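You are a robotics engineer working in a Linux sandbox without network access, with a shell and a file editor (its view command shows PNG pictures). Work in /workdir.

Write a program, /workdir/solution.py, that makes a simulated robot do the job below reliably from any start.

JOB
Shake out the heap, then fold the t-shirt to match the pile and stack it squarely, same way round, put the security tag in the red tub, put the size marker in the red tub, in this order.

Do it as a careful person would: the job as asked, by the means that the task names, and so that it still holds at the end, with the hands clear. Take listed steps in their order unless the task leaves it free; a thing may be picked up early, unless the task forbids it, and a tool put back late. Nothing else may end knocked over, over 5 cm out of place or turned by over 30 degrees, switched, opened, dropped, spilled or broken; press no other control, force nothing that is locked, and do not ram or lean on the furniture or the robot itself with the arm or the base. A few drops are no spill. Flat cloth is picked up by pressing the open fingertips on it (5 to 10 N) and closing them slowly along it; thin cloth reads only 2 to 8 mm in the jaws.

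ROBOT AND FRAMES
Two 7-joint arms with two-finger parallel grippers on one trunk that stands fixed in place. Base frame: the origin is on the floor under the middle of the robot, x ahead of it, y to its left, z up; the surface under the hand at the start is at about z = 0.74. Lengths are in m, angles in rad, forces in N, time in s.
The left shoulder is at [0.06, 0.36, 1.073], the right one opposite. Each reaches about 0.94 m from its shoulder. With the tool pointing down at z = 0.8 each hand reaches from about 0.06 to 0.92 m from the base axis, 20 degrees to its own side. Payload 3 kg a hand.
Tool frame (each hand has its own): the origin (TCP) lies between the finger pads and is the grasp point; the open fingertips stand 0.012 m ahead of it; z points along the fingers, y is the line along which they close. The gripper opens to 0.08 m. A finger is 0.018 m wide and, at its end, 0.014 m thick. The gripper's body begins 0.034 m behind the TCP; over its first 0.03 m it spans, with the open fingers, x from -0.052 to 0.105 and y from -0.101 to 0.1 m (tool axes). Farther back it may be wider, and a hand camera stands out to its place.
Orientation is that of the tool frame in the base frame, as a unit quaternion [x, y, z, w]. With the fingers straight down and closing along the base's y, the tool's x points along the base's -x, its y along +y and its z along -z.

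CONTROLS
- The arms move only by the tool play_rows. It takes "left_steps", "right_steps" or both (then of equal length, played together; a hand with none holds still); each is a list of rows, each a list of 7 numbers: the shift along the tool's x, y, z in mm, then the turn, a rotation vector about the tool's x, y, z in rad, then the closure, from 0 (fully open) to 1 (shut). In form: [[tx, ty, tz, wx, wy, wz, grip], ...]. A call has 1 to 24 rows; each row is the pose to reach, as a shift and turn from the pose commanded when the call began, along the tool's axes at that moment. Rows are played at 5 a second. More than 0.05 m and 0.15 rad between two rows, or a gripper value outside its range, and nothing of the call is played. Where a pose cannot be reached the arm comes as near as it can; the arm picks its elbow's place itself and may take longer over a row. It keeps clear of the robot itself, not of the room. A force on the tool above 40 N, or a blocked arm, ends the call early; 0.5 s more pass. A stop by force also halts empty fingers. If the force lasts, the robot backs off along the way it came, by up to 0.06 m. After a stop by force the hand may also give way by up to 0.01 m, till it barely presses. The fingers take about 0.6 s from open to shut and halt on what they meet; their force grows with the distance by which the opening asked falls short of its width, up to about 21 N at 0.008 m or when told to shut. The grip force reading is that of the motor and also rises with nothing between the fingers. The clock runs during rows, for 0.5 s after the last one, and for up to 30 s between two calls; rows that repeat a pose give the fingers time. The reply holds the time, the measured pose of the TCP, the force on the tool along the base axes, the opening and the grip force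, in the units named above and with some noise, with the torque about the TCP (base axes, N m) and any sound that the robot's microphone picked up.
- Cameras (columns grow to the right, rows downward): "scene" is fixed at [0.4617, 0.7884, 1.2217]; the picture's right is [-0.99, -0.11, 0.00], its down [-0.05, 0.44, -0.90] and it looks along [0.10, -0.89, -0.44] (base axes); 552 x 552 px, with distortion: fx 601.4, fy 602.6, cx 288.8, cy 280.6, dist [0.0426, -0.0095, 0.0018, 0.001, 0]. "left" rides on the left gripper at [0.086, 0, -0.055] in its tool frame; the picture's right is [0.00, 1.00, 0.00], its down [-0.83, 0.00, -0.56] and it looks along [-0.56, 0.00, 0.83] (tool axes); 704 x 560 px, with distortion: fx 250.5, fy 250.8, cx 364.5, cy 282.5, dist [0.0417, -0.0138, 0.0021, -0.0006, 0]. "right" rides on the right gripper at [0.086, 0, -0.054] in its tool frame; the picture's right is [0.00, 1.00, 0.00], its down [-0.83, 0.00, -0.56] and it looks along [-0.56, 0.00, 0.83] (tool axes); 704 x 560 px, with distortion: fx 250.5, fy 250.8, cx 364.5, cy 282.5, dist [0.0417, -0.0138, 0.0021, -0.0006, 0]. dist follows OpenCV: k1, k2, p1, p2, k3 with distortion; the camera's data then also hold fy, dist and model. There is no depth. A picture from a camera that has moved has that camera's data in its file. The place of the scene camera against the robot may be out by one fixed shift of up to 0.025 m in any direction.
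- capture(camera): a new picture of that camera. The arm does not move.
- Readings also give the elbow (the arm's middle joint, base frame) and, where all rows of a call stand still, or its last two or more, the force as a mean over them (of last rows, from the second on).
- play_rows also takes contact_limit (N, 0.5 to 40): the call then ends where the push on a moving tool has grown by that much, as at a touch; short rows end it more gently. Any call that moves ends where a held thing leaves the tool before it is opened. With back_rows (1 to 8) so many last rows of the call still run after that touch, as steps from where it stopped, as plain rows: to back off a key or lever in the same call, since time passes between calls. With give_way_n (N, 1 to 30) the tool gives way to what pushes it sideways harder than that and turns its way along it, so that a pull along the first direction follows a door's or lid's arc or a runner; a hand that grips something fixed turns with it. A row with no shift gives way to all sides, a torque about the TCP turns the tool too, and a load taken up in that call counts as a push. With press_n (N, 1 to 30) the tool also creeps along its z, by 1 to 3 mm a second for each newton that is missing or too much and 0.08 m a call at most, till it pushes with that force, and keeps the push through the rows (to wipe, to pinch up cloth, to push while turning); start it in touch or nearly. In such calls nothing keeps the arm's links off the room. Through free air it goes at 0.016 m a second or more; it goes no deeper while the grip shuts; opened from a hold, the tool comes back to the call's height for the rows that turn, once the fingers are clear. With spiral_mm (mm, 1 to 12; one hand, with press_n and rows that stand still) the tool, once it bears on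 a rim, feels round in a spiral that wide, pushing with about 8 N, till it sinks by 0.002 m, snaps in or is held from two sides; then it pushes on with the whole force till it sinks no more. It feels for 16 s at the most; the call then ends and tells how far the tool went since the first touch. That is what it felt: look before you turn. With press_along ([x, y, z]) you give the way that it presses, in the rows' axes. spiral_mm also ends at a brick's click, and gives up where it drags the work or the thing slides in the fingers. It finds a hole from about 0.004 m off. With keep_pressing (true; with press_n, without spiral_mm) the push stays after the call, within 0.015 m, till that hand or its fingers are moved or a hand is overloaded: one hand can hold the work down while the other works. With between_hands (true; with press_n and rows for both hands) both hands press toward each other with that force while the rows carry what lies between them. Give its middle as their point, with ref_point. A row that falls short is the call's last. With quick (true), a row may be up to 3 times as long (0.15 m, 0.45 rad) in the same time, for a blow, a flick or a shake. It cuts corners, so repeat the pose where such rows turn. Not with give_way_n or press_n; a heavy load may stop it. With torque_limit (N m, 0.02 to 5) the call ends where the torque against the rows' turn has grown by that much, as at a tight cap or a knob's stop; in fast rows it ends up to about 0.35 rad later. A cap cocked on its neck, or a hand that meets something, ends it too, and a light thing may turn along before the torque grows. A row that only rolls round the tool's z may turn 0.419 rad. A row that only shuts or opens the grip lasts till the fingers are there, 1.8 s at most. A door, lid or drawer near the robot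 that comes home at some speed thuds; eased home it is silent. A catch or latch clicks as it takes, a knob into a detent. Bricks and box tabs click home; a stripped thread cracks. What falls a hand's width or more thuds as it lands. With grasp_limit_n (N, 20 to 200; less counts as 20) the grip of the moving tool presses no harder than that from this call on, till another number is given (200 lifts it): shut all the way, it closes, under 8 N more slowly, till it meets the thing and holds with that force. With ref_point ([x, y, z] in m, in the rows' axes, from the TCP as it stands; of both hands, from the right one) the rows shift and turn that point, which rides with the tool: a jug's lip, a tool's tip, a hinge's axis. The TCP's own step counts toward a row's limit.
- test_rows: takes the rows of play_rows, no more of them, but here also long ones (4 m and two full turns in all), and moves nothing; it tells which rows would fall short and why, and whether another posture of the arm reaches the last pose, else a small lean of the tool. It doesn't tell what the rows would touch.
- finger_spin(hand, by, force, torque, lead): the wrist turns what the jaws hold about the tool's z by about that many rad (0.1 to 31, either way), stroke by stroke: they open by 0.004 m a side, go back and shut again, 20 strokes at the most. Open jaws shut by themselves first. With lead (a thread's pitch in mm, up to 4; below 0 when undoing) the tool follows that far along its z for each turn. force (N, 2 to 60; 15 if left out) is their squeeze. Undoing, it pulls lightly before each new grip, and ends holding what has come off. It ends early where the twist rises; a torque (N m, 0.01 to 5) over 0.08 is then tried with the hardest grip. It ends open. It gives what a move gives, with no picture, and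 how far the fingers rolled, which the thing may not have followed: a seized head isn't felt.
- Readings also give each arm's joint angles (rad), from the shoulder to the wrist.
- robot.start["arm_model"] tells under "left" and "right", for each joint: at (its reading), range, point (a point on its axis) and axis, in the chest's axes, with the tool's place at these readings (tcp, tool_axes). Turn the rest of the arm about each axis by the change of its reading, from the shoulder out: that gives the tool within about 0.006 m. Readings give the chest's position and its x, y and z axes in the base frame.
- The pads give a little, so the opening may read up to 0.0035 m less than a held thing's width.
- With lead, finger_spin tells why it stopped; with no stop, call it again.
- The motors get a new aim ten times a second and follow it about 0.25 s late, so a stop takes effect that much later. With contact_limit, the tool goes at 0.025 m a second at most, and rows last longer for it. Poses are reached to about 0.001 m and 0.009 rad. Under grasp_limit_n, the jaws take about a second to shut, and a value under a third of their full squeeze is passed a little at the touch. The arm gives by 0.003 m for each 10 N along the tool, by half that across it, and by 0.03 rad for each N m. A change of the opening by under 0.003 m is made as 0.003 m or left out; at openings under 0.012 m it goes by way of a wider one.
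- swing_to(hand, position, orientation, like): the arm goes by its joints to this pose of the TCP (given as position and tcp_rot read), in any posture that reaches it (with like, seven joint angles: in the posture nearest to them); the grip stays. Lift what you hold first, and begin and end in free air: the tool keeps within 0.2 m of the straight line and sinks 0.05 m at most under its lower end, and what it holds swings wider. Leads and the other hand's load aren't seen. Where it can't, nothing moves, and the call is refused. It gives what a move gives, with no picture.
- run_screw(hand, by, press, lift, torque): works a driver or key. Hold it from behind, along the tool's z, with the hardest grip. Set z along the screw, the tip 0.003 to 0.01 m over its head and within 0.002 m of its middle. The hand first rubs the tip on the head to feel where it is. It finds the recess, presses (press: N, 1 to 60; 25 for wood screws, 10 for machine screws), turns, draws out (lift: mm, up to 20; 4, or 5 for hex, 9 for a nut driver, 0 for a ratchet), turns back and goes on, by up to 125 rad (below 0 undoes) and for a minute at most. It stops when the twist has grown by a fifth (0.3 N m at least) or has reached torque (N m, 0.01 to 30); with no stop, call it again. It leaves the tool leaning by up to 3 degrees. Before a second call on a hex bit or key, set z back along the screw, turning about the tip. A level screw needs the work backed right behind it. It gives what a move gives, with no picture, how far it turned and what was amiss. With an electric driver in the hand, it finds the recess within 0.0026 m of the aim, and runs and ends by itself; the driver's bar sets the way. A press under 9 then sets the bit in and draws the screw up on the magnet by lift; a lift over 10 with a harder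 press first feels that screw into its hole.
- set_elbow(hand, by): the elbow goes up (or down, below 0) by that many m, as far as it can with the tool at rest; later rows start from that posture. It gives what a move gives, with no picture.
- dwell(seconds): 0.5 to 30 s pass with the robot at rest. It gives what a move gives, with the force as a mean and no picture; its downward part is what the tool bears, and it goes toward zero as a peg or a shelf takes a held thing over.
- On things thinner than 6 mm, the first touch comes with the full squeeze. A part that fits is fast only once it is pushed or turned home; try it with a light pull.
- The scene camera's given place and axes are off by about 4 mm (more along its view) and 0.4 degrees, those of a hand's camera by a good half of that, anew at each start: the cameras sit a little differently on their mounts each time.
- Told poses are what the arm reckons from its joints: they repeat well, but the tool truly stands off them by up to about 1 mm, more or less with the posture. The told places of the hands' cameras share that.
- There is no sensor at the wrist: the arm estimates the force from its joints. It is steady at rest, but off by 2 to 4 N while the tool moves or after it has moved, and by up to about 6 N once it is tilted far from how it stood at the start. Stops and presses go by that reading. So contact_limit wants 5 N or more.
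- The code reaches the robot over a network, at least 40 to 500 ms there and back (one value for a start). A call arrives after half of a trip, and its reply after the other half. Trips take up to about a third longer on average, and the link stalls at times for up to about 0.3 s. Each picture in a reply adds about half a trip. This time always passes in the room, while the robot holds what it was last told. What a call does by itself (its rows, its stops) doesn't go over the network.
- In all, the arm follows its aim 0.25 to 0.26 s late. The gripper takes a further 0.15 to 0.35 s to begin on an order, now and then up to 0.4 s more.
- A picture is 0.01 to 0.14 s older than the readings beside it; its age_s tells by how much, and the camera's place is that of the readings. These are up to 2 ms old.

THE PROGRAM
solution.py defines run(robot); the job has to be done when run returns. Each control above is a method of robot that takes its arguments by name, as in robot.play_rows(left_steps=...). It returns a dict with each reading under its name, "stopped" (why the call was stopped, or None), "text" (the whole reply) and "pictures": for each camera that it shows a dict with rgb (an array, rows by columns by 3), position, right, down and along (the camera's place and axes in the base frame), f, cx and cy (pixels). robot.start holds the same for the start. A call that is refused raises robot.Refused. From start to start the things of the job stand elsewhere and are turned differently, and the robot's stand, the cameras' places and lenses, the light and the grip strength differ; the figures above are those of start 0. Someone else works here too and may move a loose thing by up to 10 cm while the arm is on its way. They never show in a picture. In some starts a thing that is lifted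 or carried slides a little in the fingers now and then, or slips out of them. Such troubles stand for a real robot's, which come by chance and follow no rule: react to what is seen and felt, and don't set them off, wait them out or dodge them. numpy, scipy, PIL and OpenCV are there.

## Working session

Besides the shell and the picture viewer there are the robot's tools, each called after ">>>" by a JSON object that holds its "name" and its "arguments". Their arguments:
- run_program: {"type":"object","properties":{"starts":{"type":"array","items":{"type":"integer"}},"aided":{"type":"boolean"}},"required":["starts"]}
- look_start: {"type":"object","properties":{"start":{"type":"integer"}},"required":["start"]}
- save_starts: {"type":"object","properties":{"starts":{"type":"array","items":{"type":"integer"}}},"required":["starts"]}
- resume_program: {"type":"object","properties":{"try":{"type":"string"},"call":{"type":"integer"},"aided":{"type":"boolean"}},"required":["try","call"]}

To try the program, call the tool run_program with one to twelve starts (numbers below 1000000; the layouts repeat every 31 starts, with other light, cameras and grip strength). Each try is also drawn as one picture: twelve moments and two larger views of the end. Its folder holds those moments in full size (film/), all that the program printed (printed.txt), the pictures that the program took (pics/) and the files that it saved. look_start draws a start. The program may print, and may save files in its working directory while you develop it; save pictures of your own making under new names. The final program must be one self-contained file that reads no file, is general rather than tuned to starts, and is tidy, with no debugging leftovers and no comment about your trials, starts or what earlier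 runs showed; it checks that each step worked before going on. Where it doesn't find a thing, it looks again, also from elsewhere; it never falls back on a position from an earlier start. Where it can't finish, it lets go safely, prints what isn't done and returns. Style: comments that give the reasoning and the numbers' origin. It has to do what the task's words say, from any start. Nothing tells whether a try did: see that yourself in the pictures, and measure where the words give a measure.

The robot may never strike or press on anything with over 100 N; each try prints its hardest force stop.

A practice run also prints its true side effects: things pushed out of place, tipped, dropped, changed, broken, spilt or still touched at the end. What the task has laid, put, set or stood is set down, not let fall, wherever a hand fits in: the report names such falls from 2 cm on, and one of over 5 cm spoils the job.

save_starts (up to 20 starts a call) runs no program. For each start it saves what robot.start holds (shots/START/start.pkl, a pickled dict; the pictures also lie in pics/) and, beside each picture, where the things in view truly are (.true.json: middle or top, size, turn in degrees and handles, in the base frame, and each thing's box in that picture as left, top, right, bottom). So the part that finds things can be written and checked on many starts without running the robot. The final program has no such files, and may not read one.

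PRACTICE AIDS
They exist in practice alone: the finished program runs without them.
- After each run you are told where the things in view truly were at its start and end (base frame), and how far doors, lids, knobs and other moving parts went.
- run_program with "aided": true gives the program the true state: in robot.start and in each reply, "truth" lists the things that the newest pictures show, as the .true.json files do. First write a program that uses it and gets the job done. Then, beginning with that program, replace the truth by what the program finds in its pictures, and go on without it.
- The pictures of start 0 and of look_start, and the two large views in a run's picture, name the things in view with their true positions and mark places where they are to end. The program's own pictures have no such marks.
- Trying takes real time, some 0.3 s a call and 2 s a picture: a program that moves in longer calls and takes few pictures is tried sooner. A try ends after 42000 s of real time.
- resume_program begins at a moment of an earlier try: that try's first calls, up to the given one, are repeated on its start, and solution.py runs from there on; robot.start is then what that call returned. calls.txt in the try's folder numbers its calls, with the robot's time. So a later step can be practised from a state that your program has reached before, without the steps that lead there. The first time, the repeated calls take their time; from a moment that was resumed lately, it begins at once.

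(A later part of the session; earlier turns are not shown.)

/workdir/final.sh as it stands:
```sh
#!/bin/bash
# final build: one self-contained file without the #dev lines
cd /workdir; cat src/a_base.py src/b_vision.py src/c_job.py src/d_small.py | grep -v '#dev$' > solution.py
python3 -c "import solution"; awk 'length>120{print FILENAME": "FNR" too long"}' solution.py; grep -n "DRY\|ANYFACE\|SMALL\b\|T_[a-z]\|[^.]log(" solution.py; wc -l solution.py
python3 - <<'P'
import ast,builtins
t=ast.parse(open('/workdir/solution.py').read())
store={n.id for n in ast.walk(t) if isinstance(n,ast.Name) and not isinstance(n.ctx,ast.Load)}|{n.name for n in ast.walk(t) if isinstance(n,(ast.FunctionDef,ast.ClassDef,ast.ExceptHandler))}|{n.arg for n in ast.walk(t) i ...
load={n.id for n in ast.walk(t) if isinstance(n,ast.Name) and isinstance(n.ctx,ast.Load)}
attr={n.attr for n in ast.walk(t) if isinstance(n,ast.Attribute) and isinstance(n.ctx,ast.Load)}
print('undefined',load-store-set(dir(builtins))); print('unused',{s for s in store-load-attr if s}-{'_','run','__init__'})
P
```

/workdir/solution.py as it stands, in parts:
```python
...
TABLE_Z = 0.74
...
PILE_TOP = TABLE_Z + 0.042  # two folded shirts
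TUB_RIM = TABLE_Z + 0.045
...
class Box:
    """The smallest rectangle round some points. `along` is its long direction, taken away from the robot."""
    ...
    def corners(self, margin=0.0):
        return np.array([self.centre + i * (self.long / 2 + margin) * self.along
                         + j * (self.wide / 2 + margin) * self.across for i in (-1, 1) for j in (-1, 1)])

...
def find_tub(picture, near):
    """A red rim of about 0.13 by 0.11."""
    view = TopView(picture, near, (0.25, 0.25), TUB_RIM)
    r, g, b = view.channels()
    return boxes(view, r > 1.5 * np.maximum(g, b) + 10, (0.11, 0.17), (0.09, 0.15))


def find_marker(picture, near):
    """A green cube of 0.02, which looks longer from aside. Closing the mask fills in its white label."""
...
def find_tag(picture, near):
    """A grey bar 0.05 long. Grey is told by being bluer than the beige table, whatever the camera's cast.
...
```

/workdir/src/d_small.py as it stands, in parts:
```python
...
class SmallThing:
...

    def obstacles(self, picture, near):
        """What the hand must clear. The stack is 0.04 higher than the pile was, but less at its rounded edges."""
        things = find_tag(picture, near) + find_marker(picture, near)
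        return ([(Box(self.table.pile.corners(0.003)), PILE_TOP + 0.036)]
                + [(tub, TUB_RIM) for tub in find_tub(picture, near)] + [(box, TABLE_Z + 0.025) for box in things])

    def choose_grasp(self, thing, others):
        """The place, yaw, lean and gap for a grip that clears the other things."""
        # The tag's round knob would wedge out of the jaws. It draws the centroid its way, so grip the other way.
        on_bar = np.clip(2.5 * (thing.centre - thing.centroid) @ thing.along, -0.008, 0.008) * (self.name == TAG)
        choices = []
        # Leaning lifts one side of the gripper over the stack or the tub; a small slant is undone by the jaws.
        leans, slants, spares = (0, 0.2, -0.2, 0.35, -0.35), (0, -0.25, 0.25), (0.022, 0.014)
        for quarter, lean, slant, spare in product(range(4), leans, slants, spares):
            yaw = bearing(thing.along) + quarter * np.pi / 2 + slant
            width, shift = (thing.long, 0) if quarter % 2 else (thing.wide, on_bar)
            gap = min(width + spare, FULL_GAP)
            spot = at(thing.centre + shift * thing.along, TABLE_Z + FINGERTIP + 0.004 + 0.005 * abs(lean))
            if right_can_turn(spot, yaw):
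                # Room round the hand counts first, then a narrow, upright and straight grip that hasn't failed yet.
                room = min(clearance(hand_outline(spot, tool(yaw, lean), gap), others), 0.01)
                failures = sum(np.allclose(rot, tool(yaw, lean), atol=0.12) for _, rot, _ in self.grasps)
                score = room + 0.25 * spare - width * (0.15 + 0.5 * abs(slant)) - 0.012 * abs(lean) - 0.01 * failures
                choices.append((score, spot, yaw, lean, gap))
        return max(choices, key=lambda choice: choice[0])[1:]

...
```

>>> {"name": "run_program", "arguments": {"starts": [31,35,41,46,53], "aided": true}}

```text
start 31: the program ran to its end; ended at 76 s after 50 calls; force stops 0; side effects: none; picture: runs/051_start31/film.png
truly, at the start (base frame, m): blue t-shirt middle [0.651, 0.368, 0.77], its own corners (two of the hem, then the upper outer ends) [[0.722, 0.376, 0.742], [0.666, 0.369, 0.741], [0.615, 0.469, 0.741], [0.711, 0.292, 0.741]], the middle of its top edge [0.564, 0.394, 0.744], 20% lying open; security tag middle [0.487, -0.124, 0.749], turned 162.0 degrees; red tub top [0.598, -0.119, 0.743], turned -91.0 degrees; size marker middle [0.468, -0.172, 0.75], turned -82.0 degrees; folded blue t-shirt middle [0.577, 0.088, 0.771], turned -82.0 degrees; folded blue t-shirt middle [0.589, 0.098, 0.75], turned -84.0 degrees; rim block pack middle [0.545, -0.499, 0.802], turned -85.0 degrees; lint sheet pack middle [0.615, -0.499, 0.807], turned -86.0 degrees; red tub middle [0.598, -0.119, 0.762], turned -91.0 degrees; lint sheet pack middle [0.545, -0.582, 0.807], turned -85.0 degrees; rim block pack middle [0.615, -0.582, 0.802], turned -94.0 degrees; display hook middle [0.735, -0.44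, 0.807], turned -90.0 degrees; display hook middle [0.735, -0.5, 0.807], turned -90.0 degrees
truly, at the end (base frame, m): blue t-shirt middle [0.651, 0.368, 0.77], its own corners (two of the hem, then the upper outer ends) [[0.722, 0.376, 0.742], [0.666, 0.369, 0.741], [0.615, 0.469, 0.741], [0.711, 0.292, 0.741]], the middle of its top edge [0.564, 0.394, 0.744], 20% lying open; security tag middle [0.582, -0.114, 0.753], turned 88.0 degrees; red tub top [0.598, -0.119, 0.743], turned -91.0 degrees; size marker middle [0.62, -0.122, 0.754], turned -91.0 degrees; red tub middle [0.598, -0.119, 0.762], turned -91.0 degrees; folded blue t-shirt middle [0.577, 0.088, 0.771], turned -82.0 degrees; folded blue t-shirt middle [0.589, 0.098, 0.75], turned -84.0 degrees; clothes basket middle [0.871, -0.067, 0.765], turned -89.0 degrees; display hook middle [0.735, -0.44, 0.807], turned -90.0 degrees

start 35: the program ran to its end; ended at 68 s after 44 calls; force stops 0; side effects: none; picture: runs/051_start35/film.png
truly, at the start (base frame, m): blue t-shirt middle [0.668, 0.493, 0.77], its own corners (two of the hem, then the upper outer ends) [[0.598, 0.485, 0.742], [0.653, 0.491, 0.741], [0.705, 0.391, 0.741], [0.609, 0.568, 0.741]], the middle of its top edge [0.755, 0.466, 0.744], 20% lying open; security tag middle [0.517, -0.007, 0.751], turned -64.0 degrees; red tub top [0.577, -0.137, 0.743], turned -158.0 degrees; size marker middle [0.467, 0.004, 0.75], turned -133.0 degrees; folded blue t-shirt middle [0.567, 0.143, 0.771], turned -88.0 degrees; display hook middle [0.735, -0.34, 0.807], turned -90.0 degrees; folded blue t-shirt middle [0.577, 0.148, 0.75], turned -90.0 degrees; display hook middle [0.735, -0.4, 0.807], turned -90.0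 degrees; lint sheet pack middle [0.615, -0.399, 0.807], turned -86.0 degrees; red tub middle [0.577, -0.137, 0.762], turned -158.0 degrees; rim block pack middle [0.545, -0.399, 0.802], turned -85.0 degrees; display hook middle [0.735, -0.46, 0.807], turned -90.0 degrees; rim block pack middle [0.615, -0.482, 0.802], turned -94.0 degrees; lint sheet pack middle [0.545, -0.482, 0.807], turned -85.0 degrees
truly, at the end (base frame, m): blue t-shirt middle [0.668, 0.493, 0.77], its own corners (two of the hem, then the upper outer ends) [[0.598, 0.485, 0.742], [0.653, 0.491, 0.741], [0.705, 0.391, 0.741], [0.609, 0.568, 0.741]], the middle of its top edge [0.755, 0.466, 0.744], 20% lying open; security tag middle [0.566, -0.119, 0.755], turned -157.0 degrees; red tub top [0.578, -0.137, 0.743], turned -158.0 degrees; size marker middle [0.577, -0.143, 0.754], turned 113.0 degrees; red tub middle [0.578, -0.137, 0.762], turned -158.0 degrees; folded blue t-shirt middle [0.567, 0.143, 0.771], turned -88.0 degrees; folded blue t-shirt middle [0.577, 0.148, 0.75], turned -90.0 degrees; display hook middle [0.735, -0.34, 0.807], turned -90.0 degrees; clothes basket middle [0.865, 0.026, 0.765], turned -90.0 degrees; lint sheet pack middle [0.615, -0.399, 0.807], turned -86.0 degrees; rim block pack middle [0.545, -0.399, 0.802], turned -85.0 degrees; display hook middle [0.735, -0.4, 0.807], turned -90.0 degrees; display hook middle [0.735, -0.46, 0.807], turned -90.0 degrees; rim block pack middle [0.615, -0.482, 0.802], turned -94.0 degrees

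start 41: the program ran to its end; ended at 55 s after 44 calls; force stops 0; side effects: none; picture: runs/051_start41/film.png
truly, at the start (base frame, m): blue t-shirt middle [0.651, 0.368, 0.77], its own corners (two of the hem, then the upper outer ends) [[0.722, 0.376, 0.742], [0.666, 0.369, 0.741], [0.615, 0.469, 0.741], [0.711, 0.292, 0.741]], the middle of its top edge [0.564, 0.394, 0.744], 20% lying open; security tag middle [0.521, -0.098, 0.749], turned -72.0 degrees; red tub top [0.642, -0.144, 0.743], turned -90.0 degrees; size marker middle [0.463, -0.094, 0.75], turned -151.0 degrees; folded blue t-shirt middle [0.557, 0.06, 0.771], turned -89.0 degrees; folded blue t-shirt middle [0.567, 0.064, 0.75], turned -92.0 degrees; rim block pack middle [0.545, -0.499, 0.802], turned -85.0 degrees; lint sheet pack middle [0.615, -0.499, 0.807], turned -86.0 degrees; lint sheet pack middle [0.545, -0.582, 0.807], turned -85.0 degrees; red tub middle [0.642, -0.144, 0.762], turned -90.0 degrees; display hook middle [0.735, -0.44, 0.807], turned -90.0 degrees; rim block pack middle [0.615, -0.582, 0.802], turned -94.0 degrees
truly, at the end (base frame, m): blue t-shirt middle [0.651, 0.368, 0.77], its own corners (two of the hem, then the upper outer ends) [[0.722, 0.376, 0.742], [0.666, 0.369, 0.741], [0.615, 0.469, 0.741], [0.711, 0.292, 0.741]], the middle of its top edge [0.564, 0.394, 0.744], 20% lying open; security tag middle [0.617, -0.153, 0.753], turned -89.0 degrees; red tub top [0.642, -0.144, 0.743], turned -90.0 degrees; size marker middle [0.659, -0.15, 0.754], turned 180.0 degrees; red tub middle [0.642, -0.144, 0.762], turned -90.0 degrees; folded blue t-shirt middle [0.557, 0.06, 0.771], turned -89.0 degrees; clothes basket middle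 [0.869, -0.024, 0.765], turned -85.0 degrees; folded blue t-shirt middle [0.567, 0.064, 0.75], turned -92.0 degrees; display hook middle [0.735, -0.44, 0.807], turned -90.0 degrees

start 46: the program ran to its end; ended at 69 s after 44 calls; force stops 0; side effects: none; picture: runs/051_start46/film.png
truly, at the start (base frame, m): blue t-shirt middle [0.651, 0.467, 0.77], its own corners (two of the hem, then the upper outer ends) [[0.722, 0.475, 0.742], [0.667, 0.469, 0.741], [0.615, 0.569, 0.741], [0.711, 0.392, 0.741]], the middle of its top edge [0.564, 0.494, 0.744], 20% lying open; security tag middle [0.467, -0.043, 0.749], turned -159.0 degrees; red tub top [0.595, -0.041, 0.743], turned -89.0 degrees; size marker middle [0.456, -0.1, 0.75], turned -1.0 degrees; folded blue t-shirt middle [0.57, 0.149, 0.771], turned -85.0 degrees; folded blue t-shirt middle [0.582, 0.157, 0.75], turned -87.0 degrees; rim block pack middle [0.545, -0.399, 0.802], turned -85.0 degrees; lint sheet pack middle [0.615, -0.399, 0.807], turned -86.0 degrees; display hook middle [0.735, -0.34, 0.807], turned -90.0 degrees; lint sheet pack middle [0.545, -0.482, 0.807], turned -86.0 degrees; display hook middle [0.735, -0.4, 0.807], turned -90.0 degrees; rim block pack middle [0.615, -0.482, 0.802], turned -94.0 degrees; red tub middle [0.595, -0.041, 0.762], turned -89.0 degrees; display hook middle [0.735, -0.46, 0.807], turned -90.0 degrees
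truly, at the end (base frame, m): blue t-shirt middle [0.651, 0.467, 0.77], its own corners (two of the hem, then the upper outer ends) [[0.722, 0.475, 0.742], [0.667, 0.469, 0.741], [0.615, 0.569, 0.741], [0.711, 0.392, 0.741]], the middle of its top edge [0.564, 0.494, 0.744], 20% lying open; security tag middle [0.575, -0.052, 0.753], turned -89.0 degrees; red tub top [0.595, -0.041, 0.743], turned -89.0 degrees; size marker middle [0.627, -0.051, 0.754], turned -177.0 degrees; red tub middle [0.595, -0.041, 0.762], turned -89.0 degrees; folded blue t-shirt middle [0.57, 0.149, 0.771], turned -85.0 degrees; folded blue t-shirt middle [0.582, 0.157, 0.75], turned -87.0 degrees; clothes basket middle [0.873, 0.069, 0.765], turned -87.0 degrees; display hook middle [0.735, -0.34, 0.807], turned -90.0 degrees

start 53: the program ran to its end; ended at 60 s after 46 calls; force stops 0; side effects: none; picture: runs/051_start53/film.png
truly, at the start (base frame, m): blue t-shirt middle [0.651, 0.468, 0.77], its own corners (two of the hem, then the upper outer ends) [[0.722, 0.476, 0.742], [0.666, 0.469, 0.741], [0.615, 0.569, 0.741], [0.711, 0.392, 0.741]], the middle of its top edge [0.564, 0.494, 0.744], 20% lying open; security tag middle [0.481, -0.073, 0.749], turned -60.0 degrees; red tub top [0.623, -0.135, 0.743], turned 142.0 degrees; size marker middle [0.589, 0.002, 0.75], turned -143.0 degrees; red tub middle [0.623, -0.135, 0.762], turned 142.0 degrees; lint sheet pack middle [0.615, -0.399, 0.807], turned -86.0 degrees; folded blue t-shirt middle [0.58, 0.161, 0.771], turned -87.0 degrees; rim block pack middle [0.545, -0.399, 0.802], turned -85.0 degrees; display hook middle [0.735, -0.34, 0.807], turned -90.0 degrees; folded blue t-shirt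 middle [0.591, 0.166, 0.75], turned -90.0 degrees; display hook middle [0.735, -0.4, 0.807], turned -90.0 degrees; lint sheet pack middle [0.545, -0.482, 0.807], turned -85.0 degrees; rim block pack middle [0.615, -0.482, 0.802], turned -94.0 degrees; display hook middle [0.735, -0.46, 0.807], turned -90.0 degrees
truly, at the end (base frame, m): blue t-shirt middle [0.651, 0.468, 0.77], its own corners (two of the hem, then the upper outer ends) [[0.722, 0.476, 0.742], [0.666, 0.469, 0.741], [0.615, 0.569, 0.741], [0.711, 0.392, 0.741]], the middle of its top edge [0.564, 0.494, 0.744], 20% lying open; security tag middle [0.613, -0.158, 0.753], turned -38.0 degrees; red tub top [0.623, -0.135, 0.743], turned 142.0 degrees; size marker middle [0.638, -0.121, 0.754], turned 128.0 degrees; red tub middle [0.623, -0.135, 0.762], turned 142.0 degrees; display hook middle [0.735, -0.34, 0.807], turned -90.0 degrees; folded blue t-shirt middle [0.58, 0.161, 0.771], turned -87.0 degrees; clothes basket middle [0.873, 0.091, 0.765], turned -95.0 degrees; folded blue t-shirt middle [0.591, 0.166, 0.75], turned -90.0 degrees; display hook middle [0.735, -0.4, 0.807], turned -90.0 degrees; lint sheet pack middle [0.615, -0.399, 0.807], turned -86.0 degrees; rim block pack middle [0.545, -0.399, 0.802], turned -85.0 degrees; display hook middle [0.735, -0.46, 0.807], turned -90.0 degrees
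```

```bash
cd /workdir; grep -v picture runs/051_start31/log.txt | cut -c1-150 | head -6; ./final.sh; sed -n 60,215p src/b_vision.py
```

```text
[   2.7s c3 r3] pile [0.572 0.087] 0.142 0.216 0.18 ([0.577, 0.088], np.float64(0.14))
[  11.5s c10 r11] pick security tag [ 0.486 -0.127] ([0.487, -0.124, 0.749], 162.0) yaw -0.32 slant 0.0 0 0.044
[  16.9s c12 r14] STOP stopped in row 7 (right hand): the force on the tool changed by as much as was asked; the commanded pose now l
[  16.9s c12 r14] MISHAP the hand met something above the security tag
[  23.4s c18 r21] pick security tag [ 0.485 -0.127] ([0.487, -0.124, 0.749], 162.0) yaw 2.82 slant 0.0 0 0.036
[  31.7s c21 r26] gap 0.0116
1469 solution.py
undefined set()
unused set()
        along = heading(np.radians(degrees) + (np.pi / 2 if size[1] > size[0] else 0))
        self.along = along if along[0] >= 0 else -along
        self.across = left_of(self.along)
        self.long, self.wide = max(size), min(size)

    def corners(self, margin=0.0):
        return np.array([self.centre + i * (self.long / 2 + margin) * self.along
                         + j * (self.wide / 2 + margin) * self.across for i in (-1, 1) for j in (-1, 1)])

    def outside(self, points):
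        """How far points lie outside the rectangle; below 0 within it."""
        offset = points - self.centre
        return np.maximum(abs(offset @ self.along) - self.long / 2, abs(offset @ self.across) - self.wide / 2)


def find_pile(picture):
    """The pile is as blue as the heap, but covers 0.04 square metres and fills its rectangle, as no heap does."""
    view = TopView(picture, np.array([0.62, 0.1]), (0.3, 0.45), PILE_TOP)
    best, best_fill = None, 0.85
    for blob in view.blobs(view.blue(), 0.03):
        box = Box(view.xy[blob])
        fill = blob.sum() * view.cell ** 2 / (box.long * box.wide)
        if fill > best_fill and box.long < 0.28:
            best, best_fill = box, fill
    return best


class Cloth:
    """The shirt as it lies on the free part of the table, left of the pile.

    `cover` tells for each point of the outline which share of a disk of radius 0.05 round it is cloth: a half at a
    straight edge, a quarter at a square corner, less at a tip. Where it is low, a pinch takes only that corner.
    """

    def __init__(self, picture, pile, edge, z=TABLE_Z + 0.004):
        self.edge = edge
        self.view = view = TopView(picture, np.array([0.62, 0.45]), (0.36, 0.55), z)
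        # Leave out all that the pile hides from this camera; its two shirts lie up to 0.018 out of line.
        eye, rim = np.array(picture["position"]), pile.corners(0.018)
        seen_at = [eye[:2] + (rim - eye[:2]) * (eye[2] - z) / (eye[2] - h) for h in (TABLE_Z, PILE_TOP)]
        self.on_pile = view.region(np.vstack(seen_at))
        blobs = view.blobs(view.blue() & ~self.on_pile & (view.xy[..., 1] > pile.centre[1]), 0.004)
        if not blobs:
            raise Mishap("the shirt is not in view")
        self.mask = blobs[0]
        self.points = view.xy[self.mask]
        self.area = len(self.points) * view.cell ** 2
        contours = cv2.findContours(self.mask.astype(np.uint8), cv2.RETR_EXTERNAL, cv2.CHAIN_APPROX_NONE)[0]
        columns, rows = max(contours, key=len)[:, 0].T
        disk = cv2.getStructuringElement(cv2.MORPH_ELLIPSE, (51, 51)).astype(np.float32)
        cover = cv2.filter2D(self.mask.astype(np.float32), -1, disk / disk.sum(), borderType=cv2.BORDER_CONSTANT)
        cut = cv2.dilate(self.on_pile.astype(np.uint8), np.ones((7, 7), np.uint8))[rows, columns] > 0
        self.outline = view.xy[rows, columns][~cut]
        self.cover = cover[rows, columns][~cut]

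    def best(self, score):
        return self.outline[np.argmax(score)]

    def corner(self, direction, near=None):
        """The corner that stands out most in a direction; with `near`, within about 0.05 of that place."""
        astray = 0 if near is None else 3 * np.maximum(length(self.outline - near) - 0.05, 0)
        return self.best(self.outline @ unit(direction) - 0.05 * self.cover - astray)

    def inward(self, point):
        return unit(self.points[length(self.points - point) < 0.05].mean(0) - point)


# A template gives, for places `up` from the middle of the shape's lower edge and `side` to either side of its
# axis, how much it matters that there is cloth, and how much that there is none.


def hem_template(up, side):
    """A straight hem with two square corners, to within 0.004."""
    cloth = (up > 0.004) & (up < 0.09) & (side < 0.14)
    table = (up > -0.035) & (side < 0.185) & (up < 0.06) & ((up < -0.004) | (side > 0.162))
    return cloth, table


def half_template(up, side):
    """The shirt folded in half. Only the crease and its two corners are sure; the sleeves lie as they fell."""
    depth = np.clip(np.minimum(up, BODY_HALF - side) / 0.02, -1, 1) * ((abs(up) < 0.04) & (side < 0.2))
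    return np.maximum(depth, 0) + 0.2 * ((up > 0.04) & (up < 0.17) & (side < 0.12)), np.maximum(-depth, 0)


def packet_template(up, side):
    """The folded shirt. The edges are soft over 0.02, so that a packet of another size is still centred."""
    off = abs(up - PACKET_LENGTH / 2)
    depth = np.clip(np.minimum(PACKET_LENGTH / 2 - off, PACKET_HALF - side) / 0.02, -1, 1)
    depth *= (off < 0.16) & (side < 0.14)
    return np.maximum(depth, 0), np.maximum(-depth, 0)


class Fit:
    """Where a template fits the cloth best, tried at these angles and turned about the point `middle` up its axis.

    `misfit` is the area that disagrees, as a share of the template's.
    """

    def __init__(self, cloth, template, angles, middle):
        cell = 2 * cloth.view.cell
        xy = cloth.view.xy[::2, ::2]
        covered = cloth.mask[::2, ::2]
        # Beyond the table's edge cloth hangs down out of sight, so that its absence counts for little.
        bare = (~covered & ~cloth.on_pile[::2, ::2]) * np.interp(cloth.edge - xy[..., 0], (0, 0.04), (1, 0.3))
        grid = np.stack(np.meshgrid(*[cell * np.arange(-85, 86)] * 2, indexing="ij"), -1)

        def overlap(mask, weights):
            return cv2.filter2D(mask.astype(np.float32), -1, weights.astype(np.float32), borderType=cv2.BORDER_CONSTANT)

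        self.misfit = np.inf
        for angle in angles:
            up, side = heading(angle), left_of(heading(angle))
            inside, around = template(middle + grid @ up, abs(grid @ side))
            cost = (overlap(bare, inside) + overlap(covered, around)) / inside.sum()
            cost += overlap(covered, inside) < 0.7 * inside.sum()  # or the hidden area behind the pile would fit
            if cost.min() < self.misfit:
                self.misfit, self.up, self.side = float(cost.min()), up, side
                self.origin = xy.reshape(-1, 2)[cost.argmin()] - middle * up

    def point(self, up, side=0.0):
        return self.origin + up * self.up + side * self.side

    def local(self, points):
        return (points - self.origin) @ self.up, (points - self.origin) @ self.side


def fit_hem(cloth):
    """The hem of a shirt that was laid down by its sleeves, toward the far right."""
    return Fit(cloth, hem_template, np.arange(-1.0, 0.25, 0.04), 0.03)


def find_neck(picture, near, up):
    """The middle of the neck of the flat shirt, from the collar's right tip (the left may hang off the table).

    That tip stands 0.016 above the middle of the neck and 0.057 beside it.
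    """
    view = TopView(picture, near, (0.09, 0.12), angle=bearing(up))
    blobs = view.blobs(view.blue(), 0.005)
    if not blobs:
        raise Mishap("the collar is not in view")
    points = view.xy[blobs[0]]
    tip = points[np.argmax(points @ (up - 0.15 * left_of(up)))]
    return tip - 0.016 * up + 0.057 * left_of(up)


def front_neckline(picture, neck, up, z=TABLE_Z + 0.006):
    """How plainly the seam of the front neckline shows, and where its lowest point is.

    Only the front has a dark, round seam that dips 31 to 70 mm below the top edge. It is some 8 % darker than
    the cloth beside it; grain and soft wrinkles give about 1 %. The map's cells are millimetres.
    """
    view = TopView(picture, neck, (0.13, 0.1), z, 0.001, bearing(up))
    blue = view.blue()
    light = cv2.GaussianBlur(np.log(view.rgb.sum(-1) + 30), (0, 0), 1.0)
    dark = cv2.morphologyEx(light, cv2.MORPH_BLACKHAT, np.ones((9, 1), np.uint8))
    dark *= cv2.erode(blue.astype(np.uint8), np.ones((9, 9), np.uint8))
```

```bash
cd /workdir; python3 - <<'E'
s=open('src/d_small.py').read()
a=s.index('    def obstacles'); b=s.index('    def choose_grasp')
s=s[:a]+'''    def obstacles(self, picture, near):
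        """What the hand must clear, each 0.003 larger than it is seen, which is the hand camera's error."""
        things = [(self.table.pile, PILE_TOP + 0.036)]  # the stack's height at its rounded edges
        things += [(tub, TUB_RIM) for tub in find_tub(picture, near)]
        things += [(box, TABLE_Z + 0.025) for box in find_tag(picture, near) + find_marker(picture, near)]
        return [(Box(box.corners(0.003)), top) for box, top in things]

'''+s[b:]
open('src/d_small.py','w').write(s)
E
./final.sh; cp -r src dev/src_052; cp solution.py dev/final_052.py; grep -n "log(\|T_\|DRY\|#dev" solution.py | head
```

```text
1470 solution.py
undefined set()
unused set()
40:PACKET_HALF = 0.09  # folded, it is to match the pile's 0.19 by 0.23; it spreads a little when it is laid down,
41:PACKET_LENGTH = 0.22  # and the collar adds to its length
42:LONGEST_HANG = 0.49  # from a sleeve tip to the opposite hem corner
345:        order = sorted(range(1, count), key=lambda k: -stats[k, cv2.CC_STAT_AREA])
346:        return [labels == k for k in order if stats[k, cv2.CC_STAT_AREA] * self.cell ** 2 >= least]
441:    off = abs(up - PACKET_LENGTH / 2)
442:    depth = np.clip(np.minimum(PACKET_LENGTH / 2 - off, PACKET_HALF - side) / 0.02, -1, 1)
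508:    light = cv2.GaussianBlur(np.log(view.rgb.sum(-1) + 30), (0, 0), 1.0)
529:    step = length(cv2.Sobel(np.log(cv2.GaussianBlur(view.rgb, (0, 0), 1.0) + 20), -1, 0, 1))
766:    def shake_and_trail(self, drop=LONGEST_HANG):
```

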